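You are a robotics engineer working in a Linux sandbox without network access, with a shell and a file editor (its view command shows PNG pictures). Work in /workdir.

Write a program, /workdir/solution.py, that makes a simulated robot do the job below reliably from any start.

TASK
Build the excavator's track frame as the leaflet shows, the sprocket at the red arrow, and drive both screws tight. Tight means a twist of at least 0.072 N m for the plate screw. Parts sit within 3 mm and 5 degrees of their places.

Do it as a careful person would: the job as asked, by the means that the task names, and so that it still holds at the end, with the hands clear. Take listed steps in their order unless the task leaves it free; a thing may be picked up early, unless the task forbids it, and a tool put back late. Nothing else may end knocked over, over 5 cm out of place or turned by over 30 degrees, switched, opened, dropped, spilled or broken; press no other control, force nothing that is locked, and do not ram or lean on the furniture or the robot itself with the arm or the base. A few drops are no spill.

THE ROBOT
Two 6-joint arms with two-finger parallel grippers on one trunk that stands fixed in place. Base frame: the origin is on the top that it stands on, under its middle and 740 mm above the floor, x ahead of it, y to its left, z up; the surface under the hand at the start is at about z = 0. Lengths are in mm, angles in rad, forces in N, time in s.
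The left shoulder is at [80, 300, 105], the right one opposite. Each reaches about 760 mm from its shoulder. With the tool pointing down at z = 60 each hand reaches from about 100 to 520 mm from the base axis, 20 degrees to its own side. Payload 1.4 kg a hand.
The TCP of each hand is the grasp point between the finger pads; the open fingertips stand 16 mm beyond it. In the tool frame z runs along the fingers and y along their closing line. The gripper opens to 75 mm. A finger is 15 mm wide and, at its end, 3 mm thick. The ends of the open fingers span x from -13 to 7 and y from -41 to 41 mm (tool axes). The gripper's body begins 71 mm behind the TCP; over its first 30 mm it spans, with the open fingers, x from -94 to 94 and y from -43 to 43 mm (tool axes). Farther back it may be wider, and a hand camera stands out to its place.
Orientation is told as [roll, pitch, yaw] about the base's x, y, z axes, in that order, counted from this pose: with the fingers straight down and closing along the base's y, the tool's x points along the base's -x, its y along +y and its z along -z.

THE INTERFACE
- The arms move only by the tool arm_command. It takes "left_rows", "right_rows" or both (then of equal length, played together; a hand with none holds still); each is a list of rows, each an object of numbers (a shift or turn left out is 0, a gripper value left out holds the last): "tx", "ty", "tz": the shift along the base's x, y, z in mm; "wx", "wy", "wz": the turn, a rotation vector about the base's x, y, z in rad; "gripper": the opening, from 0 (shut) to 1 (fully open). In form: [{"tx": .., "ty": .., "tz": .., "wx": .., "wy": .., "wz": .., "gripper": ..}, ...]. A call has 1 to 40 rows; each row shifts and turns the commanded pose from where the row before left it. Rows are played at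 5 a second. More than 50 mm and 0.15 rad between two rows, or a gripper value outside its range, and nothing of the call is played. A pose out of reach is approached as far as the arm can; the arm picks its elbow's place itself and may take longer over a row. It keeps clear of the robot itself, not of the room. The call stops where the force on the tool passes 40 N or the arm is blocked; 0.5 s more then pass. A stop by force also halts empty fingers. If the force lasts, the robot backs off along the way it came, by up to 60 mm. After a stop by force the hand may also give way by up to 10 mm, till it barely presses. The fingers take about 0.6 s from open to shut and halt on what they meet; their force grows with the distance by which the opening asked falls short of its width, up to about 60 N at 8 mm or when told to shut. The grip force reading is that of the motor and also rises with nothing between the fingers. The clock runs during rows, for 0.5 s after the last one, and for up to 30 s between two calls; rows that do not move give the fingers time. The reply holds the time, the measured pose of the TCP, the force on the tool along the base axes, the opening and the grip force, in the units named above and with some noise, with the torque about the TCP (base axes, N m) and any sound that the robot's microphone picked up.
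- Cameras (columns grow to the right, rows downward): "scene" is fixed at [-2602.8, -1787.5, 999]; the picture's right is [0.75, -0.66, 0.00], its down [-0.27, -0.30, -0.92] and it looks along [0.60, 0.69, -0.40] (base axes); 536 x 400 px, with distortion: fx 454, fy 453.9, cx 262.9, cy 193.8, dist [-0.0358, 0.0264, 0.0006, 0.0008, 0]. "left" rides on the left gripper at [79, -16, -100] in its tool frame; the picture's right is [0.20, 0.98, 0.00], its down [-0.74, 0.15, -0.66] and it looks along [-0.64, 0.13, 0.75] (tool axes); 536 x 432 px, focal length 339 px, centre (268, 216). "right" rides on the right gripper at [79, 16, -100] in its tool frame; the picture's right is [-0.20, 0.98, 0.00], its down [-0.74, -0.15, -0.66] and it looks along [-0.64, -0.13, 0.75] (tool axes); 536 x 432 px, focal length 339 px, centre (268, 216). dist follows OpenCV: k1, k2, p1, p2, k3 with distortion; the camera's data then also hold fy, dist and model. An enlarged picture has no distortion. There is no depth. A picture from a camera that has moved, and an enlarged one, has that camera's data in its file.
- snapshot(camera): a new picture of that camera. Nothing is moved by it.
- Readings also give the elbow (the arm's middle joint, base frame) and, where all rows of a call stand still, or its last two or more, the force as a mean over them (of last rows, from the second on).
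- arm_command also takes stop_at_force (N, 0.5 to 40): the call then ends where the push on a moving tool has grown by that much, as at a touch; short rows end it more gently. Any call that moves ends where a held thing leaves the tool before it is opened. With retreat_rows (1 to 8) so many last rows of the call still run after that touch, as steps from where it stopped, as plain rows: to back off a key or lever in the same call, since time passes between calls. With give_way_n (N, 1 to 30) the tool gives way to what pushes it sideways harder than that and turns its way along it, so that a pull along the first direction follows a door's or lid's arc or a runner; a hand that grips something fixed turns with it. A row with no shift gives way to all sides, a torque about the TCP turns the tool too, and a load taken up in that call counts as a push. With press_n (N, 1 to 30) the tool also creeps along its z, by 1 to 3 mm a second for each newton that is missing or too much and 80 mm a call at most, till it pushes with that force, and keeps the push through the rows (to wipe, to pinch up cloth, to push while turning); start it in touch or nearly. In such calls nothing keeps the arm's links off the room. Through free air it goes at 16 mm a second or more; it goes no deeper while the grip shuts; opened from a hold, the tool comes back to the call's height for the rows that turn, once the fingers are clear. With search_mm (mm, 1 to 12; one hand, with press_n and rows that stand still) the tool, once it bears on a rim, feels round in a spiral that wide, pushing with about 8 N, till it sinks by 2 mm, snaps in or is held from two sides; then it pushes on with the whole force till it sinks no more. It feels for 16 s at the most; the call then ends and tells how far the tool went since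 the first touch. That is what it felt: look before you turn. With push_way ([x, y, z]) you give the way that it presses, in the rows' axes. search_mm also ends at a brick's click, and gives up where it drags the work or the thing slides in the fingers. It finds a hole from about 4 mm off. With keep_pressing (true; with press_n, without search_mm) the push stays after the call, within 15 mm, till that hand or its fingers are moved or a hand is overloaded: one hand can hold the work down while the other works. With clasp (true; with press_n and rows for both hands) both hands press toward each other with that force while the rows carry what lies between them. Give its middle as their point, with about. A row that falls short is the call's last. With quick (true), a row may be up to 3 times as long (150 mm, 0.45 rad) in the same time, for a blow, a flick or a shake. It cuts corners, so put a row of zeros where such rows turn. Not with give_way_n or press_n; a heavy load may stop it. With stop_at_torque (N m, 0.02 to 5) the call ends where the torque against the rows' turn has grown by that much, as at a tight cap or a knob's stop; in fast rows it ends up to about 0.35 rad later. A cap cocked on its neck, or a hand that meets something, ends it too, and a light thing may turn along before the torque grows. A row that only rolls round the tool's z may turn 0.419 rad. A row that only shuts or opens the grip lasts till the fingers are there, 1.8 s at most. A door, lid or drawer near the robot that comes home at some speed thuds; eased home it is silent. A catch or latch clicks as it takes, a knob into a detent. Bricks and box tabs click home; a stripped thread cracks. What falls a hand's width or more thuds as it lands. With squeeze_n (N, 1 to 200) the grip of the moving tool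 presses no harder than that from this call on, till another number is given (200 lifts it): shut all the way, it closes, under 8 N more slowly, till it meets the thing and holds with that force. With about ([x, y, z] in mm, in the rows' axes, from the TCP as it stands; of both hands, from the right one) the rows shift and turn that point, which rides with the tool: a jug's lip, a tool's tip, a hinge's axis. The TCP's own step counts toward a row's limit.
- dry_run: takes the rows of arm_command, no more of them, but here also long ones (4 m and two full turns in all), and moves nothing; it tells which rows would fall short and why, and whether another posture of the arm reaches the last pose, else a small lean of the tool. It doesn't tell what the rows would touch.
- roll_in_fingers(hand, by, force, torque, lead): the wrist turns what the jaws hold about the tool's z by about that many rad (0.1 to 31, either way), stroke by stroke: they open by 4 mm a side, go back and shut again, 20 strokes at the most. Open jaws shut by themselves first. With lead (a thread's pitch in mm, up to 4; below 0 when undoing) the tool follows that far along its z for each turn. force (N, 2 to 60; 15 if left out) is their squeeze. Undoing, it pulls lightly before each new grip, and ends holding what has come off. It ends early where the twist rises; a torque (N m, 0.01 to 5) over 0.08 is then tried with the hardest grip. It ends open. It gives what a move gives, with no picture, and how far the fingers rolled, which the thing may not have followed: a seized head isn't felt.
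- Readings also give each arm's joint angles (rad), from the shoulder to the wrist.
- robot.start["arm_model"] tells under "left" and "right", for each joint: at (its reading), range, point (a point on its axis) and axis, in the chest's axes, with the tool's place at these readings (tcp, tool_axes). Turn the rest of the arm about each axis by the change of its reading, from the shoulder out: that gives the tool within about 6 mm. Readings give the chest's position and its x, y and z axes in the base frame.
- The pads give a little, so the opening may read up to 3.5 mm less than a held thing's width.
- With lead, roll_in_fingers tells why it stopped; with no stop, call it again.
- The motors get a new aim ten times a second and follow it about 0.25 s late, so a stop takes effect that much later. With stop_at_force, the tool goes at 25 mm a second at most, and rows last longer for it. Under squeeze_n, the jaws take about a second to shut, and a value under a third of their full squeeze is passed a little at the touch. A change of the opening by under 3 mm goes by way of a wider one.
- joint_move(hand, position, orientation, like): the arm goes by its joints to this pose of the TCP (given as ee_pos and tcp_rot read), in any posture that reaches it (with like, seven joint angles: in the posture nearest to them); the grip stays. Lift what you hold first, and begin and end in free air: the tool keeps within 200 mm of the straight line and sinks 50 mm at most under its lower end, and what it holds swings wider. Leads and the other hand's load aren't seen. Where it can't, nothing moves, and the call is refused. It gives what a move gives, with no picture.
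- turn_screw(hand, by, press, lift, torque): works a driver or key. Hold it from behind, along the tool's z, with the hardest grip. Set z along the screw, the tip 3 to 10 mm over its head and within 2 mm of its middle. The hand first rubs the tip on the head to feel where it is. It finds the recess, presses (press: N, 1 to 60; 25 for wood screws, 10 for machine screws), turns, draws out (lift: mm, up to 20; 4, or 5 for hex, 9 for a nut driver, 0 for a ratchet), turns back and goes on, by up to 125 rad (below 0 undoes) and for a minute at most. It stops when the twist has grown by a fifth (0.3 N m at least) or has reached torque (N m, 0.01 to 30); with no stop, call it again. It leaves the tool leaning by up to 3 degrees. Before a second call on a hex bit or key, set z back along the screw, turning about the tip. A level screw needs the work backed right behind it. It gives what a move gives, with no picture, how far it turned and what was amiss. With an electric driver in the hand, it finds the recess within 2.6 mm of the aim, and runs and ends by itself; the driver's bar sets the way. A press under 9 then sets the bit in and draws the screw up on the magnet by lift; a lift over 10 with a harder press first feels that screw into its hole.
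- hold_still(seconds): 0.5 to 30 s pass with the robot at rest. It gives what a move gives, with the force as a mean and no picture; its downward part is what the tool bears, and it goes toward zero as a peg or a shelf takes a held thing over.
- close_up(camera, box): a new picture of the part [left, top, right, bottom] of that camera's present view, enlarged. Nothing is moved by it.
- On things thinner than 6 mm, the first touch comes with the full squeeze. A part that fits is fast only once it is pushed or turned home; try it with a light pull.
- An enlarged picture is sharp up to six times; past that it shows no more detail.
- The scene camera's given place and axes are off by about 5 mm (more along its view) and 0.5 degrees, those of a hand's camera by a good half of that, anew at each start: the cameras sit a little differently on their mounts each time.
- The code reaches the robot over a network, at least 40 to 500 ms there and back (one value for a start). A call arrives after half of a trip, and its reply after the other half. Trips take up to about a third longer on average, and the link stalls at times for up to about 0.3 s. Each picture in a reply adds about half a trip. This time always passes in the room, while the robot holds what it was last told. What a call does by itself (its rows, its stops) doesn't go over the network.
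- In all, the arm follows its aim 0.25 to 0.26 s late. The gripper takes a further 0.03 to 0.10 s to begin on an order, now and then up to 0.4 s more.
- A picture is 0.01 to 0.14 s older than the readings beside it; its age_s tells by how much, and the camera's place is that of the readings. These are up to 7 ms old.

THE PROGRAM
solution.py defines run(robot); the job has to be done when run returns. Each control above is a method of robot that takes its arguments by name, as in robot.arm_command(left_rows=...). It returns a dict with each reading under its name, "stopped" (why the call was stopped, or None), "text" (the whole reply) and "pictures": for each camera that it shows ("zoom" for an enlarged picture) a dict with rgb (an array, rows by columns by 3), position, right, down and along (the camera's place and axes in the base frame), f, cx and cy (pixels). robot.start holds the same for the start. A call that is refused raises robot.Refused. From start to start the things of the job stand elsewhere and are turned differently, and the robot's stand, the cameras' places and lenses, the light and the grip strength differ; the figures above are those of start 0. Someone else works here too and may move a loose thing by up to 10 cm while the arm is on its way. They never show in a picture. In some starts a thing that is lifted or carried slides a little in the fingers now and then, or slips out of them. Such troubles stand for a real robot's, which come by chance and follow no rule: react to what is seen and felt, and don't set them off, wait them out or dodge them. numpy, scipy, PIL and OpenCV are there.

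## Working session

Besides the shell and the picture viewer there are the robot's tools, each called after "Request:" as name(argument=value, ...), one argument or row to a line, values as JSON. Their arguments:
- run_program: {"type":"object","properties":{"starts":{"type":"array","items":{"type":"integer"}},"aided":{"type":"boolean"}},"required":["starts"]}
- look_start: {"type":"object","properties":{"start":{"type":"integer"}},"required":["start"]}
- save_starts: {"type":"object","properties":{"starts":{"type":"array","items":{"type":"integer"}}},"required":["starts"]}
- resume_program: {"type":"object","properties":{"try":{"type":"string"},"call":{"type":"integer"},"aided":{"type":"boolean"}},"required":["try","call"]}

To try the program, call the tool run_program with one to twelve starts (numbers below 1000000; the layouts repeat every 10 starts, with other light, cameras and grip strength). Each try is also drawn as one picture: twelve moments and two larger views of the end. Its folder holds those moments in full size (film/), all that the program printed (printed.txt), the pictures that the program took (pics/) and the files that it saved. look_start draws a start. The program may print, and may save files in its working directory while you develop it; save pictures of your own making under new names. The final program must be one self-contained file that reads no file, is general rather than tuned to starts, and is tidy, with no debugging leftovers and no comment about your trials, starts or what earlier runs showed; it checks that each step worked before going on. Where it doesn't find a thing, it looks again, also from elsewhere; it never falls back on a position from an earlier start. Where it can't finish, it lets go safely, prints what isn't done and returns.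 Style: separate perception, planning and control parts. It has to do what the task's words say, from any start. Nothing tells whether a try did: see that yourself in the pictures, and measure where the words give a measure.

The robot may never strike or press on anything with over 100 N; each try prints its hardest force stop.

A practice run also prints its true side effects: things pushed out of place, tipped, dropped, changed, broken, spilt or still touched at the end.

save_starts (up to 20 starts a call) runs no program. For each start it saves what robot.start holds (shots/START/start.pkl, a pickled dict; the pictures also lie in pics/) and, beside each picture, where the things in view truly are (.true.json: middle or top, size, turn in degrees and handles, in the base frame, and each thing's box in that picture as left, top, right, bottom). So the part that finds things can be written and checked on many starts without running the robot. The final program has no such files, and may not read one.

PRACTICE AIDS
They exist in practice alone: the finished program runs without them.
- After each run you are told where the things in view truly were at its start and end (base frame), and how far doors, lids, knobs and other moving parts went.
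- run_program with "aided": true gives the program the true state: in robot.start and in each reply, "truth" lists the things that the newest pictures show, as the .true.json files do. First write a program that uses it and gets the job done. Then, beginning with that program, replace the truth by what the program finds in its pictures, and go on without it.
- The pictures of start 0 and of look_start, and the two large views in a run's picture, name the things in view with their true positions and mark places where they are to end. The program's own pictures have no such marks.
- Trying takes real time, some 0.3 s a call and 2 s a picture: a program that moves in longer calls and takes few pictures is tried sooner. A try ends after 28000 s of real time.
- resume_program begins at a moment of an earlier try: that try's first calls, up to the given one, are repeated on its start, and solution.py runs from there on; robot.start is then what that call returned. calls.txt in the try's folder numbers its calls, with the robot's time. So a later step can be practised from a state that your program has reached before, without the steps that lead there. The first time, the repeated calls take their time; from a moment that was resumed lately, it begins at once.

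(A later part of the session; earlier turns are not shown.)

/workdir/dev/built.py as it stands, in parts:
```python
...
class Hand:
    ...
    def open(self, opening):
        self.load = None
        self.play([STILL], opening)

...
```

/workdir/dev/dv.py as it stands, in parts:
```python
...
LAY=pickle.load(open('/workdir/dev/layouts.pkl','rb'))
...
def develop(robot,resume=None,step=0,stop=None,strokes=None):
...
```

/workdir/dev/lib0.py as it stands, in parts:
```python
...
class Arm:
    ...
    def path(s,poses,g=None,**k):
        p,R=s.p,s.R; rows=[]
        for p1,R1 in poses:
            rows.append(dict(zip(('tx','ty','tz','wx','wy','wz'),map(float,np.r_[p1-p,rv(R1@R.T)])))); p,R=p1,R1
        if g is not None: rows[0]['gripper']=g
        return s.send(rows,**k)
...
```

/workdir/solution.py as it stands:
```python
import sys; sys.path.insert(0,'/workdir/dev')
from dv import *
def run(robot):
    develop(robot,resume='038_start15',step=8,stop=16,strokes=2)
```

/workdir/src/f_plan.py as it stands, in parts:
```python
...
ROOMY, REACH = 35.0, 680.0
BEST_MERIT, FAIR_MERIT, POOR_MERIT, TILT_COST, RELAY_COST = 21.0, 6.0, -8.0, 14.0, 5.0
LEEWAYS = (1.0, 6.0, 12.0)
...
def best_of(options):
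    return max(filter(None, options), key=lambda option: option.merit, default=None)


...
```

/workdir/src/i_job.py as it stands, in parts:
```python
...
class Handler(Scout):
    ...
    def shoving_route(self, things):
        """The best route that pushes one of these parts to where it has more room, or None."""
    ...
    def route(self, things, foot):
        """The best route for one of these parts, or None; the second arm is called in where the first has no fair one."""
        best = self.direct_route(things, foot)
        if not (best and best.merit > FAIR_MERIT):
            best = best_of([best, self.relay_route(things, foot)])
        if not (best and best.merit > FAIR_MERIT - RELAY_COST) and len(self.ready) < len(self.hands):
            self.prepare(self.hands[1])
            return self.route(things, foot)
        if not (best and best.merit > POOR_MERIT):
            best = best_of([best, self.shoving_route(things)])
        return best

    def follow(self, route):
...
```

```bash
cd /workdir; ls runs | tail -30; cat dev/t_sh2.py; ls shots/5 shots/5/pics; cd dev; python -c "
from dv import *
for t in LAY[5]: print({k:t[k] for k in t if k in ('name','centre','size','yaw','foot_top_z')})"
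```

```text
032_start14
032_start15
032_start16
032_start17
032_start18
032_start19
033_start15
034_start15
035_start19
036_start13
036_start14
036_start15
036_start17
036_start19
037_start15
038_start10
038_start11
038_start15
038_start16
038_start18
038_start19
039_start5
040_start15
040_start19
041_start15
042_start0
043_start0
044_start0
045_start15
ck_l5.pkl
from dv import *
from t_carve import remake
run='038_start15'
_,M,n=remake(run); J=restore(None,run+'/ck_8.pkl'); J.bench.map=M; J.bench.remap()
th=[t for t in J.bench.loose if t.shape is TRACK_ROLLER][0]; h=J.hands[0]; arm=h.arm
C=J.columns(h,th.middle); print(th.column, arm.low, arm.high, arm.errors[:6], arm.errors[18:24])
checkpoint(None,J,'l5')
near=C[np.hypot(C[:,0]-200,C[:,1]+460)<110]
for top in np.unique(near[:,3]): print(top,near[near[:,3]==top][:,:2].astype(int).tolist() if top>72 else len(near[near[:,3]==top]))
def worst(q,op):
    B=arm_balls(arm,q,op); g=[(gap_to(B[i:i+1],C),i) for i in range(len(B))]; g,i=min(g)
    c=C[np.argmin([gap_to(B[i:i+1],C[k:k+1]) for k in np.arange(len(C))])] if g<10 else [0,0,0,0]
    part='f' if i<32 else 'b' if i<48 else 'c' if i<52 else 'l'
    return f"{g:3.0f}{part}{ {55:'P',130:'B',230:'D',72:'T',0:' '}.get(int(c[3]),'?')}"
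ys=np.arange(-150,91,15)
print('     ',''.join(f'{y:8d}' for y in ys))
for tilt in (.6,.45,.3,.15,0,-.15,-.3,-.45,-.6,-.75):
    s=''
    for yaw in ys:
        t=tips_at((*th.middle[:2],10),hand_rotation(np.radians(yaw),tilt)); q=arm.solve(t)
        if q is None: s+='       .'; continue
        up=sum(arm.solve(raised_to(t,z),q) is not None for z in (30,50,75))
        s+=f'  {worst(q,38)}{up}'
    print(f'{tilt:5.2f}',s)
shots/5:
pics
start.pkl

shots/5/pics:
000_left.json
000_left.png
000_left.true.json
000_right.json
000_right.png
000_right.true.json
000_scene.json
000_scene.png
000_scene.true.json
{'name': 'track frame', 'centre': [35.0, -124.0, 18.0], 'size': [268.0, 56.0, 36.0], 'yaw': 175.0, 'foot_top_z': [0.0, 36.0]}
{'name': 'side plate', 'centre': [265.0, -63.0, 16.0], 'size': [268.0, 56.0, 4.0], 'yaw': -93.0, 'foot_top_z': [14.0, 18.0]}
{'name': 'plate screw', 'centre': [348.0, -279.0, 8.0], 'size': [9.0, 9.0, 16.0], 'yaw': 124.0, 'foot_top_z': [0.0, 16.0]}
{'name': 'plate screw', 'centre': [355.0, -380.0, 8.0], 'size': [9.0, 9.0, 16.0], 'yaw': 179.0, 'foot_top_z': [0.0, 16.0]}
{'name': 'track frame leaflet', 'centre': [499.0, -153.0, 133.0], 'size': [420.0, 193.0, 265.0], 'yaw': -96.0, 'foot_top_z': [0.0, 265.0]}
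{'name': 'screw block', 'centre': [280.0, -295.0, 10.0], 'size': [80.0, 44.0, 19.0], 'yaw': -90.0, 'foot_top_z': [0.0, 19.0]}
{'name': 'box of shims', 'centre': [558.0, 247.0, 25.0], 'size': [104.0, 70.0, 50.0], 'yaw': -88.0, 'foot_top_z': [0.0, 50.0]}
{'name': 'box of track bolts', 'centre': [550.0, 383.0, 29.0], 'size': [112.0, 70.0, 58.0], 'yaw': -89.0, 'foot_top_z': [0.0, 58.0]}
{'name': 'electric cross screwdriver', 'centre': [207.0, -445.0, 159.0], 'size': [42.0, 42.0, 134.0], 'yaw': -65.0, 'foot_top_z': [92.0, 226.0]}
{'name': 'tool block', 'centre': [225.0, -482.0, 35.0], 'size': [190.0, 70.0, 70.0], 'yaw': -65.0, 'foot_top_z': [0.0, 70.0]}
{'name': 'cross screwdriver', 'centre': [243.0, -520.0, 101.0], 'size': [32.0, 28.0, 190.0], 'yaw': -65.0, 'foot_top_z': [6.0, 196.0]}
{'name': 'axle bush', 'centre': [-64.0, 56.0, 12.0], 'size': [19.0, 19.0, 23.0], 'yaw': 50.0, 'foot_top_z': [0.0, 23.0]}
{'name': 'axle bush', 'centre': [69.0, 132.0, 12.0], 'size': [19.0, 19.0, 23.0], 'yaw': -142.0, 'foot_top_z': [0.0, 23.0]}
{'name': 'idler wheel', 'centre': [158.0, -281.0, 10.0], 'size': [53.0, 53.0, 20.0], 'yaw': 49.0, 'foot_top_z': [0.0, 20.0]}
{'name': 'carrier roller', 'centre': [179.0, -49.0, 12.0], 'size': [16.0, 16.0, 23.0], 'yaw': -147.0, 'foot_top_z': [0.0, 23.0]}
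{'name': 'carrier roller', 'centre': [197.0, -101.0, 12.0], 'size': [16.0, 16.0, 23.0], 'yaw': -174.0, 'foot_top_z': [0.0, 23.0]}
{'name': 'plate rest', 'centre': [265.0, -63.0, 7.0], 'size': [120.0, 40.0, 14.0], 'yaw': -93.0, 'foot_top_z': [0.0, 14.0]}
{'name': 'drive sprocket', 'centre': [132.0, 27.0, 10.0], 'size': [58.0, 58.0, 20.0], 'yaw': 165.0, 'foot_top_z': [0.0, 20.0]}
{'name': 'track roller', 'centre': [316.0, 129.0, 12.0], 'size': [24.0, 24.0, 23.0], 'yaw': 151.0, 'foot_top_z': [0.0, 23.0]}
{'name': 'track roller', 'centre': [189.0, 206.0, 12.0], 'size': [24.0, 24.0, 23.0], 'yaw': -93.0, 'foot_top_z': [0.0, 23.0]}
{'name': 'track roller', 'centre': [100.0, -455.0, 12.0], 'size': [24.0, 24.0, 23.0], 'yaw': 114.0, 'foot_top_z': [0.0, 23.0]}
{'name': 'track roller', 'centre': [111.0, -393.0, 12.0], 'size': [24.0, 24.0, 23.0], 'yaw': -113.0, 'foot_top_z': [0.0, 23.0]}
{'name': 'way bar (green end pushed in: it drives in; red: o', 'centre': [202.0, -447.0, 108.0]}
```

View /workdir/shots/5/pics/000_scene.png

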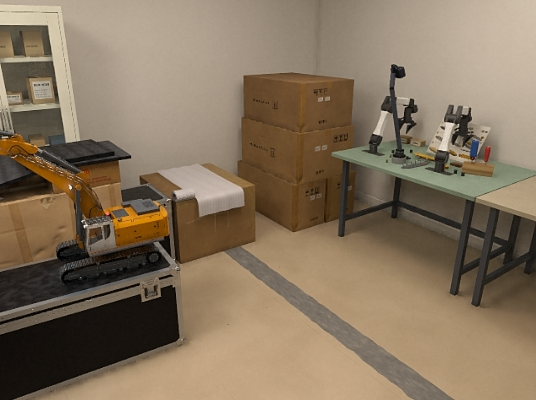

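```bash
cd /workdir; ls runs/045_start15 runs/045_start15/film runs/040_start15 runs/041_start15; cat runs/045_start15/printed.txt | head -60; cat runs/041_start15/printed.txt | head -80; ls dev
```

```text
runs/040_start15:
calls.txt
film
film.png
pics
printed.txt
solution.py

runs/041_start15:
calls.txt
film
film.png
pics
printed.txt
solution.py

runs/045_start15:
calls.txt
ck_8.pkl
film
film.png
log.pkl
pics
printed.txt
solution.py

runs/045_start15/film:
00_0s.png
01_51s.png
02_100s.png
03_140s.png
04_222s.png
05_344s.png
06_530s.png
07_692s.png
08_857s.png
09_1000s.png
10_1235s.png
11_1481s.png
== 8 fitting part 8 (track roller) call 0 sim 867.3 real 2
    shoving_route none
    route none
[0][1]    identify none at [ 284. -337.   10.]
[2][3]    identify none at [ 281. -283.   10.]
[4]    identify none at [ 280. -328.   10.]
[5]    identify none at [ 220. -397.   10.]
[6]    identify none at [ 292. -571.   10.]
[7]    identify none at [ 257. -197.   10.]
[8][9]    identify none at [ 281. -282.   10.]
[10]    identify none at [ 493. -723.   10.]
[11]    identify none at [297. -25.  10.]
[12]    identify none at [ 291. -118.   10.]
[13]    identify none at [ 189. -128.   10.]
[14]    identify none at [295. -63.  10.]
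[15]    identify none at [ 278. -172.   10.]
[16][17]    identify none at [297. -55.  10.]
[18]    identify none at [ 292. -122.   10.]
[19]    identify none at [299.  13.  10.]
[20]    identify none at [292.  51.  10.]
[21][22]    identify none at [300.   2.  10.]
[23][24]    identify none at [535. 220.  10.]
[25]    identify none at [-207.  -40.   10.]
[26]    identify none at [431.  58.  10.]
[27]    identify none at [517. 272.  10.]
[28][29][30]    identify none at [ 154. -720.   10.]
[31][32]    identify none at [ 252. -466.   10.]
[33]    identify none at [ 233. -413.   10.]
[34]    identify none at [ 280. -501.   10.]
[35]    identify none at [ 216. -385.   10.]
[36]    identify none at [ 227. -446.   10.]
[37][38]    identify none at [ 418. -322.   10.]
[39]    identify none at [ 278. -302.   10.]
[40]    identify none at [ 480. -346.   10.]
[41]    identify none at [ 277. -260.   10.]
[42]    identify none at [ 388. -281.   10.]
[43]    identify none at [ 302. -267.   10.]
[44][45]    identify none at [ 281. -284.   10.]
[46]    identify axle bush [ 294.2 -359.     9.9] lean 100.3 yaw -87.6
[47]    identify axle bush [ 295.9 -358.9    9.9] lean 100.4 yaw -87.5
[48]    identify none at [ 260. -258.   10.]
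[49][50]    identify none at [459.  35.  10.]
[51]    identify none at [430. -32.  10.]
[52]    identify none at [518.  79.  10.]
[53]    identify none at [298.  -8.  10.]
[54]    identify none at [291.  50.  10.]
[55][56]    identify none at [ 220. -400.   10.]
[57]    identify none at [ 276. -288.   10.]
[58]    identify none at [ 379. -330.   10.]
[59]    identify none at [411. -31.  10.]
[60]    identify none at [46. 40. 10.]
[61]    identify none at [ 256. -440.   10.]
[62]    identify none at [-204.  118.   10.]
[63]    identify none at [ 263. -340.   10.]
[64][65]    identify none at [637. 123.  10.]
[66][67]    identify none at [292.  46.  10.]
[68]    identify none at [ 173. -103.   10.]
[69][70]    identify none at [410. -55.  10.]
[71]    identify plate screw [299.9  45.6   2.3] lean 79.3 yaw -163.9
[72]    identify none at [286.  66.  10.]
opening 0.0 yaw -0.7853981633974483 tilt -0.5
        70  80  90 100 110 120 130 140
-370    60  60  60  60  48  16   -   -
-380    60  56  56  52  16   -   -   -
-390    56  56  56  52   -   -   -   -
-400    56  56  52   -   -   -   -   -
-410    52  48   -   -   -   -   -   -
-420     -   -   -   -   -   -   -   -
-430     -   -   -   -   -   -   -   -
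-440     -   -   -   -   -   -   -   -
opening 0.0 yaw -1.5707963267948966 tilt -0.4
        70  80  90 100 110 120 130 140
-370    60  56  56  56  20   -   -   -
-380    56  56  56  52   -   -   -   -
-390    56  56  56  40   -   -   -   -
-400    56  56  52   -   -   -   -   -
-410    52  52   -   -   -   -   -   -
-420     -   -   -   -   -   -   -   -
-430     -   -   -   -   -   -   -   -
-440     -   -   -   -   -   -   -   -
opening 33.9 yaw -0.7853981633974483 tilt -0.5
        70  80  90 100 110 120 130 140
-370    60  60  60  60  52  16   -   -
-380    60  56  56  56  52   -   -   -
-390    56  56  52  52   -   -   -   -
-400    56  56  48   -   -   -   -   -
-410    56  52   -   -   -   -   -   -
-420    48   -   -   -   -   -   -   -
-430     -   -   -   -   -   -   -   -
-440     -   -   -   -   -   -   -   -
opening 33.9 yaw -1.5707963267948966 tilt -0.4
        70  80  90 100 110 120 130 140
-370    60  56  56  56  56  56  16   -
-380    56  56  56  56  56  52   -   -
-390    56  56  56  56  56   -   -   -
-400    56  56  56  52  52   -   -   -
-410    52  52  52  48   -   -   -   -
-420     -   -   -   -   -   -   -   -
-430     -   -   -   -   -   -   -   -
-440     -   -   -   -   -   -   -   -
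opening 74.9 yaw -0.7853981633974483 tilt -0.5
        70  80  90 100 110 120 130 140
-370    56  60  60  60  56  52   -   -
-380    60  52  52  52  48   -   -   -
-390    56  44  16   8   -   -   -   -
-400    56  48   -   -   -   -   -   -
-410    52   -   -   -   -   -   -   -
-420    48   -   -   -   -   -   -   -
-430     -   -   -   -   -   -   -   -
-440     -   -   -   -   -   -   -   -
opening 74.9 yaw -1.5707963267948966 tilt -0.4
        70  80  90 100 110 120 130 140
-370    60  56  56  56  56  56  56  56
-380    56  56  56  56  56  56  56  52
-390    56  56  56  56  56  56  56  40
-400    52  56  56  56  56  56  52   -
-410     -  52  52  52  52  48   -   -
-420     -   -   -   -   -   -   -   -
-430     -   -   -   -   -   -   -   -
-440     -   -   -   -   -   -   -   -
__pycache__
arm20.pkl
ba.py
build.py
built.py
cal20.pkl
conv7.py
dv.py
dv_old.py
errm.py
errm2.py
geo.py
geo1.pkl
geo2.pkl
geo2.py
geo3.py
kin.py
lay.py
layouts.pkl
lib0.py
mont.py
poses0.pkl
poses3.pkl
s7.pkl
self.pkl
sh.py
src_old
src_v2
src_v3
src_v4
src_v5
src_v6
sv.py
t1.py
t10.py
t11.py
t12.py
t13.py
t14.py
t15.py
t16.py
t17.py
t2.py
t20.py
t21.py
t22.py
t23.py
t24.py
t25.py
t3.py
t4.py
t5.py
t6.py
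t7.py
t8.py
t9.py
t_a.py
t_b.py
t_b2.py
t_b3.py
t_c.py
t_carve.py
t_l.py
t_s.py
t_sag.py
t_sh.py
t_sh2.py
t_tr.py
truecam.py
vis0.py
```

```bash
cd /workdir; cat runs/040_start15/printed.txt | head -40; cat runs/040_start15/solution.py; cat runs/041_start15/solution.py; cd dev; python t_sh2.py
```

```text
 0.15    0    0    0    0    0    0    0    0    0    0    0    0    0    0    0    0    0     .    .    .    .    .    .    .
 0.00    0    0    0    0    0    0    0    0    0    0    0    0    1    0    0    0    0    0     .    .    .    .    .   0 
-0.15    0    0    0    0    0    0    0    0    0    0    0    0    1    1    0    0    0    0    0     .    .    .   0    0 
-0.30    0    0    0    0    0    0    0    0    0    0    0    0    1    0    0    0    0    0    0     .    .    .   0    0 
-0.45    0    0    0    0    0    0    0    0    6    1    1    1    1    0    0    0    0    0     .    .    .    .    .   0 
-0.60    0    0    0    0    0    0    0    0    6   12   12    6    1    0    0    0    0    0     .    .    .    .    .   0 
yaw   -180 -165 -150 -135 -120 -105  -90  -75  -60  -45  -30  -15    0   15   30   45   60   75   90  105  120  135  150  165 
(0, -120) right hand would fall short: row 10 (row 10: the arm would meet the robot's body; short by 43.0 mm and 0.0 rad; no clear posture reaches the last pose from here)
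(0, -105) right hand would fall short: row 9 (row 9: the arm would meet the robot's body; short by 43.0 mm and 0.0 rad; no clear posture reaches the last pose from here)
(0, -90) right hand would fall short: row 8 (row 8: the arm would meet the robot's body; short by 44.0 mm and 0.0 rad; no clear posture reaches the last pose from here)
(0, -75) right hand would fall short: row 13 (row 13: the arm would meet the robot's body; short by 43.0 mm and 0.0 rad; no clear posture reaches the last pose from here)
(0, -60) right hand would fall short: row 10, 11 (row 10: the arm would meet the robot's body; short by 14.0 mm and 0.0 rad; no clear posture reaches the last pose from here; it does with the tool turned by [0.14, 0.506, 0.0] rad about the base axes)
(0, -45) right hand would fall short: row 8, 9 (row 8: the arm would meet the robot's body; short by 14.0 mm and 0.0 rad; no clear posture reaches the last pose from here; it does with the tool turned by [0.367, 0.367, 0.0] rad about the base axes)
(0, -30) right hand would fall short: row 10, 11 (row 10: the arm would meet the robot's body; short by 8.0 mm and 0.0 rad; no clear posture reaches the last pose from here; it does with the tool turned by [0.262, 0.454, 0.0] rad about the base axes)
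(0, -15) right hand would fall short: row 13 (row 13: the arm would meet the robot's body; short by 10.0 mm and 0.0 rad; no clear posture reaches the last pose from here; it does with the tool turned by [0.227, 0.14, 0.0] rad about the base axes)
import sys; sys.path.insert(0,'/workdir/dev')
from dv import *
def run(robot):
    k=layout_of(robot); robot=Spy(robot)
    J=Builder(robot); J.unfold()
    h=J.hands[k==9]; arm=h.arm
    pt=np.array([111,-393,14.]) if k==5 else np.array([59,174,14.])
    h.open(34)
    texts={}
    dr=robot._r.dry_run
    for tilt in (.15,0,-.15,-.3,-.45,-.6):
        s=''
        for sd in np.radians(np.arange(-180,180,15)):
            tool=tips_at(pt,hand_rotation(sd,tilt))
            q=arm.solve(tool)
            hi=None if q is None else arm.solve(raised_to(tool,60),q)
            if hi is None: s+='    .'; continue
            r=h.leeway(hi,q); s+=f'{r:4.0f} '
            if tilt in(-.3,0) and r==0 and len(texts)<8 and abs(wrap(sd-arm.azimuth(pt)))<1.2:
                rd=thinned(h.readings_along([np.r_[x[0],TUCKED[1:5],x[5]] for x in (h.q,hi)]+[hi])[1:],13)+[arm.forward(q)[0]]
                texts[tilt,round(np.degrees(sd))]=dr(**{h.side+'_rows':as_rows(steps_between([h.read]+rd))})['text']
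        print(f'{tilt:5.2f}',s)
    print('yaw  ',''.join(f'{a:4d} ' for a in np.arange(-180,180,15)))
    for k,t in texts.items(): print(k,t[:500])
import sys,re; sys.path.insert(0,'/workdir/dev')
from dv import *
def floor(h,x,y,yaw,tilt,top=80):
    pt=np.array([x,y,top]); rot=hand_rotation(yaw,tilt); q=h.arm.solve(tips_at(pt,rot),margin=0)
    if q is None: return '   .'
    lead=h.readings_along([np.r_[v[0],TUCKED[1:5],v[5]] for v in (h.q,q)]+[q])
    zs=np.arange(top,2,-4.)
    short=h.short_of(thinned(lead[1:],15)+[tips_at((x,y,z),rot) for z in zs])[-len(zs):]
    return '   -' if not short.any() else f'{zs[short.argmax()]:4.0f}'
def run(robot):
    J=Builder(robot); J.unfold()
    R,L=J.hands; R.arm.errors=R.arm.errors*0
    for op in (0,34,75):
        R.open(op)
        for yaw,tilt in ((-np.pi/4,-0.5),(-np.pi/2,-0.4)):
            print('opening',R.opening,'yaw',yaw,'tilt',tilt); xs=np.arange(70,141,10); print('     ',''.join(f'{x:4d}' for x in xs))
            for y in range(-370,-441,-10): print(y,'',''.join(floor(R,x,y,yaw,tilt,64) for x in xs))
(np.float64(110.01616586100175), np.float64(-392.8836763033406), np.float64(12.009252765027984), np.float64(22.216827042961224)) [-2.58 -1.54  0.03 -1.54  0.03 -2.06] [3.02 2.06 3.05 1.54 3.11 2.06] [ 0.01 -0.01 -0.01 -0.06  0.02 -0.03] [  0.    -0.01   0.   -14.15   3.17  -0.28]
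72.0 62
230.0 [[252, -540], [228, -528], [240, -528], [252, -528], [228, -516], [240, -516], [252, -516], [240, -504], [252, -504], [192, -468], [204, -468], [216, -468], [180, -456], [192, -456], [204, -456], [216, -456], [228, -456], [180, -444], [192, -444], [204, -444], [216, -444], [228, -444], [180, -432], [192, -432], [204, -432], [216, -432], [228, -432], [180, -420], [192, -420], [204, -420], [216, -420], [192, -408]]
          -150    -135    -120    -105     -90     -75     -60     -45     -30     -15       0      15      30      45      60      75      90
 0.60        .       .  -12fP2  -17fP3  -16fP3  -25cB3  -40cB3  -36cB3  -10bB3  -11fP3  -17fP3  -17fP2       .       .       .       .       .
 0.45   -26lD2  -17lD3  -14fP3  -14fP3  -14fP3  -22cB3  -40cB3  -38cB3  -11cB3   -5fP3  -12fP3  -15fP3  -15fP2       .       .       .       .
 0.30   -11lD3  -11fP3  -13fP3  -13fP3  -12fP3  -22cB3  -44cB3  -44cB3  -17cB3    2fP3   -5fP3  -11fP3  -13fP3  -13fP2       .       .       .
 0.15   -12fP3  -12fP3  -12fP3  -12fP3  -10fP3  -24cB3  -28cB3  -28cB3  -23cB3  -18lD3  -20lD3  -20lD3  -18lD3  -15lD3  -12fP2       .       .
 0.00   -13fP3  -13fP3  -13fP3  -11fP3   -6fT3  -15fT3  -18lD3  -32lD3  -41lD3  -43lD3  -40lD3  -40lD3  -29lD3  -17lD3  -12fP3  -16bB2       .
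-0.15   -17fP3  -14fP3  -14fP3   -8fP3   -6fT3  -13fT3  -23bD3  -36lD3  -41lD3  -38lD3  -42lD3  -21lD3  -13fT3  -12fT3  -14fP3  -15bB3  -38bB2
-0.30   -22fP3  -16fP3  -12fP3   -5fP3   -6fT3  -12fT3  -19bD3  -38bD3  -41bD3  -43bD3  -27bD3  -19bD3  -14fT3  -16fT3  -13fP3  -16bB3  -38bB2
-0.45   -21fP3  -18fP3  -10fP3   -3fP3   -5fT3  -13fT3  -23bD2  -36bD2  -41bD3  -39bD3  -22bD3  -19fT3  -17fT3  -18fT3  -11fP3  -18fP3  -39bB2
-0.60   -22fP3  -16fP3   -7fP3   -3fP2   -1fT2  -14fT2  -22bT2  -43lD2  -39bD2  -39bD2  -22bT2  -20bT3  -16fT3  -11fT3  -10fP3  -18fP3  -39bB2
-0.75   -25fP3  -15fP2   -5fP2   -3fP2    0fP2  -11fT1  -22bD1  -45lD1  -36bD1  -32bD2  -31bT2  -22bT2  -16fT3  -11fT3   -6fP3  -20fP3  -39bB2
```

```bash
cd /workdir; python - <<'E'
import re
p='src/f_plan.py'; s=open(p).read()
s=s.replace("BEST_MERIT, FAIR_MERIT, POOR_MERIT, TILT_COST, RELAY_COST = 21.0, 6.0, -8.0, 14.0, 5.0","BEST_MERIT, FAIR_MERIT, POOR_MERIT, LEAST_MERIT = 21.0, 6.0, -8.0, -22.0\nTILT_COST, RELAY_COST = 14.0, 5.0")
open(p,'w').write(s)
p='src/i_job.py'; s=open(p).read()
s=s.replace("""            best = best_of([best, self.shoving_route(things)])
        return best
""","""            best = best_of([best, self.shoving_route(things)])
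        return best if best and best.merit > LEAST_MERIT else None
""")
open(p,'w').write(s)
E
cd dev; python build.py; cat > ../solution.py <<'E'
import sys; sys.path.insert(0,'/workdir/dev')
from dv import *
def run(robot):
    develop(robot)
E
df -h /workdir | tail -1; free -m; du -sh /workdir/runs
```

```text
/dev/vda        252G  8.1G   74G  10% /
               total        used        free      shared  buff/cache   available
Mem:            3984         353        3306          13         573        3631
Swap:              0           0           0
6.6G	/workdir/runs
```

Request:
run_program(
  starts=[21,22,23,24,26,27,28,29,30],
  aided=true,
)

```text
start 21: the program ran to its end; ended at 1580 s after 1415 calls; force stops 0; side effects: none; picture: runs/046_start21/film.png
truly, at the start (base frame, mm): track frame middle [286.0, -166.0, 18.0], turned -48.0 degrees; idler wheel middle [367.0, -391.0, 10.0], turned 122.0 degrees; track roller middle [502.0, -364.0, 12.0], turned -162.0 degrees; side plate middle [393.0, -31.0, 16.0], turned -55.0 degrees; plate screw middle [545.0, -101.0, 8.0], turned -57.0 degrees; box of shims middle [326.0, 393.0, 25.0], turned -43.0 degrees; screw block middle [513.0, -187.0, 10.0], turned -45.0 degrees; box of track bolts middle [225.0, 483.0, 29.0], turned -44.0 degrees; way bar (green end pushed in: it drives in; red: o middle [637.0, -254.0, 108.0], slid to 5.0 (shut -5.0, open 5.0); electric cross screwdriver middle [640.0, -250.0, 159.0], turned -28.0 degrees; electric cross screwdriver shaft middle [640.0, -249.0, 55.0], turned to -0.0 degrees (shut 0.0, open 360.0); tool block middle [677.0, -268.0, 35.0], turned -28.0 degrees; cross screwdriver middle [714.0, -287.0, 101.0], turned -28.0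 degrees; track frame leaflet middle [571.0, 96.0, 133.0], turned -44.0 degrees
truly, at the end (base frame, mm): idler wheel middle [364.0, -261.0, 18.0], turned 100.0 degrees; side plate middle [286.0, -167.0, 31.0], turned -50.0 degrees; plate screw middle [275.0, -137.0, 29.0], turned 28.0 degrees; box of track bolts middle [225.0, 483.0, 29.0], turned -44.0 degrees; box of shims middle [326.0, 393.0, 25.0], turned -43.0 degrees
truly, parts that move: way bar (green end pushed in: it drives in; red: o slides from -5 (shut) to 5 (open) mm: 5 at the start, 5 to 5 on the way, 5 at the end; electric cross screwdriver shaft turns from 0 (shut) to 360 (open) degrees: -0 at the start, -0 to -0 on the way, -0 at the end
.6 yaw -48.3 share 0.89 n 133
    fit_on_pin plate screw off [ 0.   0.3 -0.5] lean 1.6 share 0.67 n 58
  ! right 1483.0 stopped in row 3 (right hand): the torque grew by the amount asked; the commanded pose is now the measured one ['stopped in row 3 (right hand): the torque grew by the amount asked; the commanded pose is now the measured one']
    twirl stop True twist -0.05 opening 7.4
[224][225]    fit_lying side plate [ 284.2 -168.    29.9] lean 0.6 yaw -48.4 share 0.87 n 132
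    fit_on_pin plate screw off [ 0.   0.4 -0.7] lean 1.9 share 0.70 n 60
== 16 trying screw 1 once more call 1342 sim 1489.2 real 2945
    plan_stroke 3.30
[226]    fit_lying side plate [ 284.9 -168.2   30.4] lean 0.5 yaw -48.7 share 0.93 n 108
[227][228]    fit_lying side plate [ 284.7 -168.2   29.8] lean 0.5 yaw -48.6 share 0.85 n 110
    fit_on_pin plate screw off [-0.   0.3 -0.4] lean 1.7 share 0.74 n 64
  ! right 1507.0 stopped in row 3 (right hand): the torque grew by the amount asked; the commanded pose is now the measured one ['stopped in row 3 (right hand): the torque grew by the amount asked; the commanded pose is now the measured one']
    twirl stop True twist -0.06 opening 7.7
[229][230]    fit_lying side plate [ 284.  -167.3   30. ] lean 0.4 yaw -48.3 share 0.85 n 111
    fit_on_pin plate screw off [ 0.1  0.4 -0.2] lean 1.5 share 0.69 n 59
    twirl stop False twist 0.16 opening 7.4
[231][232]    fit_lying side plate [ 286.4 -167.8   30.2] lean 0.3 yaw -50.2 share 0.80 n 101
    fit_on_pin plate screw off [ 0.1  0.3 -0. ] lean 1.4 share 0.76 n 60
  ! right 1554.2 stopped in row 3 (right hand): the torque grew by the amount asked; the commanded pose is now the measured one ['stopped in row 3 (right hand): the torque grew by the amount asked; the commanded pose is now the measured one']
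    twirl stop True twist -0.08 opening 7.7
[233][234]    fit_lying side plate [ 286.1 -167.3   30.1] lean 0.3 yaw -50.0 share 0.89 n 116
    fit_on_pin plate screw off [-0.   0.3 -0.4] lean 1.6 share 0.66 n 57
  ! right 1565.1 stopped in row 3 (right hand): the torque grew by the amount asked; the commanded pose is now the measured one ['stopped in row 3 (right hand): the torque grew by the amount asked; the commanded pose is now the measured one']
    twirl stop True twist -0.06 opening 7.7
[235][236]    fit_lying side plate [ 285.9 -167.7   30.3] lean 0.3 yaw -49.9 share 0.89 n 116
    fit_on_pin plate screw off [ 0.   0.3 -0.5] lean 1.4 share 0.64 n 55
UNDONE [] sim 1579.9 real 3183

start 22: the program ran to its end; ended at 1824 s after 1359 calls; force stops 0; side effects: none; picture: runs/046_start22/film.png
truly, at the start (base frame, mm): track frame middle [301.0, -142.0, 18.0], turned 141.0 degrees; axle bush middle [282.0, 185.0, 12.0], turned 131.0 degrees; idler wheel middle [571.0, -475.0, 10.0], turned 10.0 degrees; track roller middle [320.0, -441.0, 12.0], turned 144.0 degrees; track roller middle [374.0, -396.0, 12.0], turned -57.0 degrees; side plate middle [355.0, -63.0, 16.0], turned -45.0 degrees; plate screw middle [449.0, -193.0, 8.0], turned 60.0 degrees; box of shims middle [326.0, 393.0, 25.0], turned -43.0 degrees; screw block middle [513.0, -187.0, 10.0], turned -45.0 degrees; box of track bolts middle [225.0, 483.0, 29.0], turned -44.0 degrees; way bar (green end pushed in: it drives in; red: o middle [628.0, -284.0, 108.0], slid to 5.0 (shut -5.0, open 5.0); electric cross screwdriver middle [629.0, -280.0, 159.0], turned -19.0 degrees; electric cross screwdriver shaft middle [629.0, -279.0, 55.0], turned to -0.0 degrees (shut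 0.0, open 360.0); tool block middle [669.0, -292.0, 35.0], turned -19.0 degrees; cross screwdriver middle [708.0, -306.0, 101.0], turned -19.0 degrees; track frame leaflet middle [610.0, 49.0, 133.0], turned -45.0 degrees
truly, at the end (base frame, mm): track frame middle [305.0, -138.0, 18.0], turned 140.0 degrees; axle bush middle [213.0, -58.0, 17.0], turned -176.0 degrees; side plate middle [305.0, -138.0, 31.0], turned 140.0 degrees; plate screw middle [322.0, -165.0, 29.0], turned 27.0 degrees; box of track bolts middle [225.0, 483.0, 29.0], turned -44.0 degrees; box of shims middle [326.0, 393.0, 25.0], turned -43.0 degrees
truly, parts that move: way bar (green end pushed in: it drives in; red: o slides from -5 (shut) to 5 (open) mm: 5 at the start, 5 to 5 on the way, 5 at the end; electric cross screwdriver shaft turns from 0 (shut) to 360 (open) degrees: -0 at the start, -0 to -0 on the way, -0 at the end
2 yaw 140.7 share 0.84 n 127
    fit_on_pin plate screw off [-0.3  0.2 -0.1] lean 1.3 share 0.74 n 64
    twirl stop False twist 0.07 opening 7.8
[218][219]    fit_lying side plate [ 304.1 -138.1   29.7] lean 0.2 yaw 140.3 share 0.81 n 121
    fit_on_pin plate screw off [-0.3  0.1 -0.4] lean 1.6 share 0.80 n 69
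  ! right 1757.5 stopped in row 23 (right hand): the torque grew by the amount asked; the commanded pose is now the measured one ['stopped in row 23 (right hand): the torque grew by the amount asked; the commanded pose is now the measured one']
    twirl stop True twist -0.06 opening 7.8
[220][221]    fit_lying side plate [ 303.7 -137.9   29.6] lean 0.1 yaw 140.0 share 0.86 n 127
    fit_on_pin plate screw off [-0.3  0.1 -0.7] lean 1.3 share 0.80 n 69
  ! right 1772.2 stopped in row 3 (right hand): the torque grew by the amount asked; the commanded pose is now the measured one ['stopped in row 3 (right hand): the torque grew by the amount asked; the commanded pose is now the measured one']
    twirl stop True twist -0.05 opening 7.4
[222][223]    fit_lying side plate [ 305.  -138.7   29.9] lean 0.1 yaw 139.8 share 0.82 n 122
    fit_on_pin plate screw off [-0.3  0.1 -0.8] lean 1.4 share 0.74 n 64
== 16 trying screw 1 once more call 1324 sim 1780.6 real 3355
    plan_stroke 3.30
[224]    fit_lying side plate [ 304.7 -138.2   29.3] lean 0.0 yaw 140.0 share 0.88 n 154
[225][226]    fit_lying side plate [ 305.  -138.6   29.5] lean 0.1 yaw 140.0 share 0.84 n 163
    fit_on_pin plate screw off [-0.3  0.2 -0.6] lean 1.4 share 0.72 n 62
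  ! right 1794.1 stopped in row 2 (right hand): the torque grew by the amount asked; the commanded pose is now the measured one ['stopped in row 2 (right hand): the torque grew by the amount asked; the commanded pose is now the measured one']
    twirl stop True twist -0.1 opening 8.0
[227][228]    fit_lying side plate [ 305.2 -138.9   29.6] lean 0.1 yaw 140.0 share 0.85 n 166
    fit_on_pin plate screw off [-0.3  0.2 -0.6] lean 1.4 share 0.80 n 69
  ! right 1807.2 stopped in row 3 (right hand): the torque grew by the amount asked; the commanded pose is now the measured one ['stopped in row 3 (right hand): the torque grew by the amount asked; the commanded pose is now the measured one']
    twirl stop True twist -0.06 opening 7.6
[229][230]    fit_lying side plate [ 304.6 -137.9   29.5] lean 0.1 yaw 140.2 share 0.85 n 165
    fit_on_pin plate screw off [-0.2  0.2 -0.5] lean 1.4 share 0.72 n 62
UNDONE [] sim 1823.7 real 3424

start 23: the program crashed; ended at 846 s after 1027 calls; force stops 0; side effects: tf screw2 is still touched; picture: runs/046_start23/film.png
truly, at the start (base frame, mm): track frame middle [165.0, -121.0, 18.0], turned 178.0 degrees; axle bush middle [425.0, 212.0, 12.0], turned 149.0 degrees; idler wheel middle [245.0, -333.0, 10.0], turned -88.0 degrees; track roller middle [453.0, 110.0, 12.0], turned -39.0 degrees; side plate middle [443.0, -76.0, 16.0], turned -84.0 degrees; plate screw middle [482.0, -324.0, 20.0], turned -88.0 degrees; screw block middle [482.0, -304.0, 10.0], turned -88.0 degrees; electric cross screwdriver middle [506.0, -421.0, 159.0], turned -73.0 degrees; tool block middle [520.0, -461.0, 35.0], turned -73.0 degrees; cross screwdriver middle [532.0, -500.0, 101.0], turned -73.0 degrees; box of track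 bolts middle [700.0, 383.0, 29.0], turned -89.0 degrees; box of shims middle [708.0, 247.0, 25.0], turned -88.0 degrees; track frame leaflet middle [664.0, -97.0, 133.0], turned -86.0 degrees
truly, at the end (base frame, mm): track frame middle [165.0, -122.0, 18.0], turned 178.0 degrees; axle bush middle [43.0, -114.0, 17.0], turned 145.0 degrees; idler wheel middle [43.0, -114.0, 18.0], turned -89.0 degrees; track roller middle [97.0, -98.0, 17.0], turned -97.0 degrees; carrier roller middle [95.0, -140.0, 17.0], turned -46.0 degrees; carrier roller middle [234.0, -145.0, 17.0], turned 27.0 degrees; side plate middle [165.0, -122.0, 31.0], turned 178.0 degrees; plate screw middle [195.0, -133.0, 34.0], turned 174.0 degrees; plate screw middle [127.0, -128.0, 44.0], turned -66.0 degrees; screw block middle [480.0, -303.0, 10.0], turned -89.0 degrees
truly, parts that move: way bar (green end pushed in: it drives in; red: o slides from -5 (shut) to 5 (open) mm: 5 at the start, 5 to 5 on the way, 5 at the end; electric cross screwdriver shaft turns from 0 (shut) to 360 (open) degrees: -0 at the start, -0 to -0 on the way, -0 at the end
  0.2  0.7] F 1.5
    grip opening 8.2
[162]    fit_held plate screw moved [ 4.1 -1.1  0.4] lean 9.1 share 0.53 n 47
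Setback in setting screw 2: the plate screw isn't seen between the fingers
[163]    find_again [ 164.5 -121.4   29.1] lean 2.1 yaw 177.5
[164]    fit_held plate screw moved [2.4 0.2 1.2] lean 9.8 share 0.59 n 48
[165]    fit_lying side plate [ 164.6 -121.3   29.2] lean 1.7 yaw 177.7 share 0.86 n 223
[166]    fit_held plate screw moved [ 2.8 -1.  -0.5] lean 15.7 share 0.63 n 53
[167]    fit_lying side plate [ 164.7 -121.5   28.9] lean 1.4 yaw 177.6 share 0.93 n 212
[168]    fit_held plate screw moved [3.7 0.8 0.6] lean 10.8 share 0.57 n 51
[169]    fit_lying side plate [ 165.2 -121.7   29.3] lean 1.5 yaw 177.5 share 0.91 n 225
Traceback (most recent call last):
  File "solution.py", line 4, in run
    develop(robot)
    ~~~~~~~^^^^^^^
  File "/workdir/dev/dv.py", line 144, in develop
    try: undone=J.build()
                ~~~~~~~^^
  File "/workdir/dev/built.py", line 2166, in build
    while steps and self.persist(*steps[0]):
                    ~~~~~~~~~~~~^^^^^^^^^^^
  File "/workdir/dev/dv.py", line 135, in p
    try: return persist(self,name,f)
                ~~~~~~~^^^^^^^^^^^^^
  File "/workdir/dev/built.py", line 2177, in persist
    step()
    ~~~~^^
  File "/workdir/dev/built.py", line 2391, in set_screw
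    self.insert_screw(*self.fetch(SCREW, point), post)
    ~~~~~~~~~~~~~~~~~^^^^^^^^^^^^^^^^^^^^^^^^^^^^^^^^^
  File "/workdir/dev/built.py", line 2418, in insert_screw
    hand.settle(aim(1.5), 0.5)
    ~~~~~~~~~~~^^^^^^^^^^^^^^^
  File "/workdir/dev/built.py", line 1635, in settle
    self.play([step])
    ~~~~~~~~~^^^^^^^^
  File "/workdir/dev/dv.py", line 30, in play
    try: return _play(self,steps,opening,**o)
                ~~~~~^^^^^^^^^^^^^^^^^^^^^^^^
  File "/workdir/dev/built.py", line 1550, in play
    reply = self.robot.arm_command(**{self.side + "_rows": rows[first:first + 40]}, **options)
  File "/workdir/dev/dv.py", line 23, in g
    o=f(**kw); s.n+=1
Refused: row 1 steps farther than a row can; nothing moved

start 24: the program ran to its end; ended at 1852 s after 1602 calls; force stops 0; side effects: none; picture: runs/046_start24/film.png
truly, at the start (base frame, mm): track frame middle [286.0, -125.0, 18.0], turned -86.0 degrees; idler wheel middle [160.0, -406.0, 10.0], turned -133.0 degrees; track roller middle [502.0, 137.0, 12.0], turned 169.0 degrees; track roller middle [273.0, -329.0, 12.0], turned -69.0 degrees; side plate middle [445.0, -31.0, 16.0], turned -89.0 degrees; plate screw middle [502.0, -187.0, 8.0], turned -64.0 degrees; plate screw middle [370.0, -253.0, 8.0], turned 21.0 degrees; screw block middle [430.0, -295.0, 10.0], turned -90.0 degrees; way bar (green end pushed in: it drives in; red: o middle [422.0, -425.0, 108.0], slid to 5.0 (shut -5.0, open 5.0); electric cross screwdriver middle [427.0, -427.0, 159.0], turned -109.0 degrees; electric cross screwdriver shaft middle [427.0, -427.0, 55.0], turned to -0.0 degrees (shut 0.0, open 360.0); tool block middle [414.0, -467.0, 35.0], turned -109.0 degrees; cross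 screwdriver middle [401.0, -506.0, 101.0], turned -109.0 degrees; box of track bolts middle [700.0, 383.0, 29.0], turned -89.0 degrees; box of shims middle [708.0, 247.0, 25.0], turned -88.0 degrees; track frame leaflet middle [647.0, -58.0, 133.0], turned -88.0 degrees
truly, at the end (base frame, mm): track frame middle [284.0, -125.0, 18.0], turned -86.0 degrees; idler wheel middle [290.0, -247.0, 18.0], turned -134.0 degrees; track roller middle [267.0, -195.0, 17.0], turned 117.0 degrees; carrier roller middle [300.0, -54.0, 17.0], turned -55.0 degrees; side plate middle [284.0, -125.0, 31.0], turned -86.0 degrees; plate screw middle [292.0, -94.0, 29.0], turned 51.0 degrees; electric cross screwdriver middle [427.0, -427.0, 159.0], turned -109.0 degrees; cross screwdriver middle [401.0, -506.0, 101.0], turned -109.0 degrees; way bar (green end pushed in: it drives in; red: o middle [422.0, -425.0, 108.0], slid to 5.0 (shut -5.0, open 5.0); electric cross screwdriver shaft middle [427.0, -427.0, 55.0], turned to -0.0 degrees (shut 0.0, open 360.0); tool block middle [414.0, -467.0, 35.0], turned -109.0 degrees; screw block middle [430.0, -295.0, 10.0], turned -90.0 degrees
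truly, parts that move: way bar (green end pushed in: it drives in; red: o slides from -5 (shut) to 5 (open) mm: 5 at the start, 5 to 5 on the way, 5 at the end; electric cross screwdriver shaft turns from 0 (shut) to 360 (open) degrees: -0 at the start, -0 to -0 on the way, -0 at the end
aw -85.8 share 0.92 n 133
    fit_on_pin plate screw off [-0.2  0.1 -0.4] lean 1.4 share 0.84 n 72
    twirl stop False twist 0.08 opening 8.0
[251][252]    fit_lying side plate [ 285.3 -123.6   29.7] lean 0.1 yaw -85.9 share 0.90 n 131
    fit_on_pin plate screw off [-0.2  0.1 -0.7] lean 1.4 share 0.88 n 76
  ! right 1783.4 stopped in row 20 (right hand): the torque grew by the amount asked; the commanded pose is now the measured one ['stopped in row 20 (right hand): the torque grew by the amount asked; the commanded pose is now the measured one']
    twirl stop True twist -0.05 opening 7.5
[253][254]    fit_lying side plate [ 284.5 -122.5   29.5] lean 0.2 yaw -85.8 share 0.90 n 132
    fit_on_pin plate screw off [-0.2  0.1 -1. ] lean 1.3 share 0.86 n 74
  ! right 1800.0 stopped in row 5 (right hand): the torque grew by the amount asked; the commanded pose is now the measured one ['stopped in row 5 (right hand): the torque grew by the amount asked; the commanded pose is now the measured one']
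    twirl stop True twist -0.03 opening 7.7
[255][256]    fit_lying side plate [ 284.9 -122.9   29.4] lean 0.2 yaw -85.8 share 0.90 n 130
    fit_on_pin plate screw off [-0.2  0.1 -0.9] lean 1.4 share 0.92 n 79
== 16 trying screw 1 once more call 1565 sim 1806.7 real 3218
    plan_stroke 3.30
[257]    fit_lying side plate [ 285.2 -124.    28.9] lean 0.2 yaw -86.1 share 0.96 n 134
[258][259]    fit_lying side plate [ 285.8 -123.9   29. ] lean 0.2 yaw -86.2 share 0.90 n 143
    fit_on_pin plate screw off [-0.3  0.1 -0.8] lean 1.2 share 0.87 n 75
  ! right 1816.9 stopped in row 3 (right hand): the torque grew by the amount asked; the commanded pose is now the measured one ['stopped in row 3 (right hand): the torque grew by the amount asked; the commanded pose is now the measured one']
    twirl stop True twist -0.09 opening 7.7
[260][261]    fit_lying side plate [ 285.3 -123.7   29.3] lean 0.2 yaw -86.0 share 0.89 n 141
    fit_on_pin plate screw off [-0.2  0.1 -0.8] lean 1.2 share 0.88 n 76
  ! right 1834.8 stopped in row 10 (right hand): the torque grew by the amount asked; the commanded pose is now the measured one ['stopped in row 10 (right hand): the torque grew by the amount asked; the commanded pose is now the measured one']
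    twirl stop True twist -0.05 opening 7.5
[262][263]    fit_lying side plate [ 284.2 -122.8   28.9] lean 0.3 yaw -85.9 share 0.90 n 146
    fit_on_pin plate screw off [-0.2  0.1 -0.8] lean 1.1 share 0.81 n 70
UNDONE [] sim 1851.6 real 3316

start 26: the program crashed; ended at 1018 s after 1174 calls; force stops 0; side effects: tf screw1 is still touched; picture: runs/046_start26/film.png
truly, at the start (base frame, mm): track frame middle [218.0, -154.0, 18.0], turned 162.0 degrees; axle bush middle [442.0, 271.0, 12.0], turned 84.0 degrees; idler wheel middle [404.0, -470.0, 10.0], turned -37.0 degrees; track roller middle [318.0, -326.0, 12.0], turned -22.0 degrees; track roller middle [185.0, -371.0, 12.0], turned 176.0 degrees; side plate middle [409.0, -37.0, 16.0], turned -93.0 degrees; plate screw middle [430.0, -268.0, 20.0], turned -98.0 degrees; screw block middle [428.0, -288.0, 10.0], turned -98.0 degrees; way bar (green end pushed in: it drives in; red: o middle [549.0, -359.0, 108.0], slid to 5.0 (shut -5.0, open 5.0); electric cross screwdriver middle [553.0, -360.0, 159.0], turned -108.0 degrees; electric cross screwdriver shaft middle [554.0, -360.0, 55.0], turned to -0.0 degrees (shut 0.0, open 360.0); cross screwdriver middle [529.0, -440.0, 101.0], turned -108.0 degrees; tool block middle [541.0, -400.0, 35.0], turned -108.0 degrees; box of shims middle [708.0, 297.0, 25.0], turned -88.0 degrees; box of track bolts middle [700.0, 433.0, 29.0], turned -89.0 degrees; track frame leaflet middle [662.0, -30.0, 133.0], turned -88.0 degrees
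truly, at the end (base frame, mm): track frame middle [218.0, -154.0, 18.0], turned 162.0 degrees; axle bush middle [102.0, -114.0, 17.0], turned 18.0 degrees; axle bush middle [334.0, -190.0, 17.0], turned -81.0 degrees; drive sprocket middle [335.0, -190.0, 18.0], turned -51.0 degrees; idler wheel middle [102.0, -114.0, 18.0], turned -175.0 degrees; track roller middle [202.0, -127.0, 17.0], turned -54.0 degrees; track roller middle [158.0, -112.0, 17.0], turned 50.0 degrees; track roller middle [289.0, -156.0, 17.0], turned 107.0 degrees; track roller middle [246.0, -141.0, 17.0], turned -10.0 degrees; carrier roller middle [144.0, -152.0, 17.0], turned 26.0 degrees; carrier roller middle [277.0, -196.0, 17.0], turned 146.0 degrees; side plate middle [217.0, -154.0, 31.0], turned 162.0 degrees; plate screw middle [179.0, -150.0, 43.0], turned -55.0 degrees; plate screw middle [243.0, -173.0, 34.0], turned 116.0 degrees; plate rest middle [408.0, -37.0, 7.0], turned -93.0 degrees; screw block middle [429.0, -287.0, 10.0], turned -99.0 degrees
truly, parts that move: way bar (green end pushed in: it drives in; red: o slides from -5 (shut) to 5 (open) mm: 5 at the start, 5 to 5 on the way, 5 at the end; electric cross screwdriver shaft turns from 0 (shut) to 360 (open) degrees: -0 at the start, -0 to -0 on the way, -0 at the end
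 0.63 n 85
    lower left -0.4 miss [ 0.9 -0.3  0.4] F 2.1
    grip opening 8.2
[204]    fit_held plate screw moved [-2.4  0.3 -3. ] lean 18.4 share 0.65 n 43
[205]    fit_lying side plate [ 216.8 -154.    29.5] lean 1.7 yaw 161.9 share 0.90 n 297
[206]    fit_held plate screw moved [ 1.1 -0.8  0. ] lean 7.6 share 0.62 n 43
[207]    fit_lying side plate [ 217.4 -154.5   28.9] lean 1.0 yaw 161.7 share 0.90 n 256
[208]    fit_held plate screw moved [ 2.9 -0.   0.4] lean 12.4 share 0.62 n 47
[209]    fit_lying side plate [ 217.1 -154.3   29.1] lean 1.3 yaw 161.6 share 0.87 n 233
[210]    fit_held plate screw moved [ 4.1  0.2 -1.6] lean 16.2 share 0.62 n 51
[211]    fit_lying side plate [ 216.5 -154.2   29.5] lean 1.6 yaw 161.9 share 0.92 n 261
Traceback (most recent call last):
  File "solution.py", line 4, in run
    develop(robot)
    ~~~~~~~^^^^^^^
  File "/workdir/dev/dv.py", line 144, in develop
    try: undone=J.build()
                ~~~~~~~^^
  File "/workdir/dev/built.py", line 2166, in build
    while steps and self.persist(*steps[0]):
                    ~~~~~~~~~~~~^^^^^^^^^^^
  File "/workdir/dev/dv.py", line 135, in p
    try: return persist(self,name,f)
                ~~~~~~~^^^^^^^^^^^^^
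  File "/workdir/dev/built.py", line 2177, in persist
    step()
    ~~~~^^
  File "/workdir/dev/built.py", line 2391, in set_screw
    self.insert_screw(*self.fetch(SCREW, point), post)
    ~~~~~~~~~~~~~~~~~^^^^^^^^^^^^^^^^^^^^^^^^^^^^^^^^^
  File "/workdir/dev/built.py", line 2418, in insert_screw
    hand.settle(aim(1.5), 0.5)
    ~~~~~~~~~~~^^^^^^^^^^^^^^^
  File "/workdir/dev/built.py", line 1635, in settle
    self.play([step])
    ~~~~~~~~~^^^^^^^^
  File "/workdir/dev/dv.py", line 30, in play
    try: return _play(self,steps,opening,**o)
                ~~~~~^^^^^^^^^^^^^^^^^^^^^^^^
  File "/workdir/dev/built.py", line 1550, in play
    reply = self.robot.arm_command(**{self.side + "_rows": rows[first:first + 40]}, **options)
  File "/workdir/dev/dv.py", line 23, in g
    o=f(**kw); s.n+=1
Refused: row 1 steps farther than a row can; nothing moved

start 27: the program ran to its end; ended at 1516 s after 1391 calls; force stops 0; side effects: none; picture: runs/046_start27/film.png
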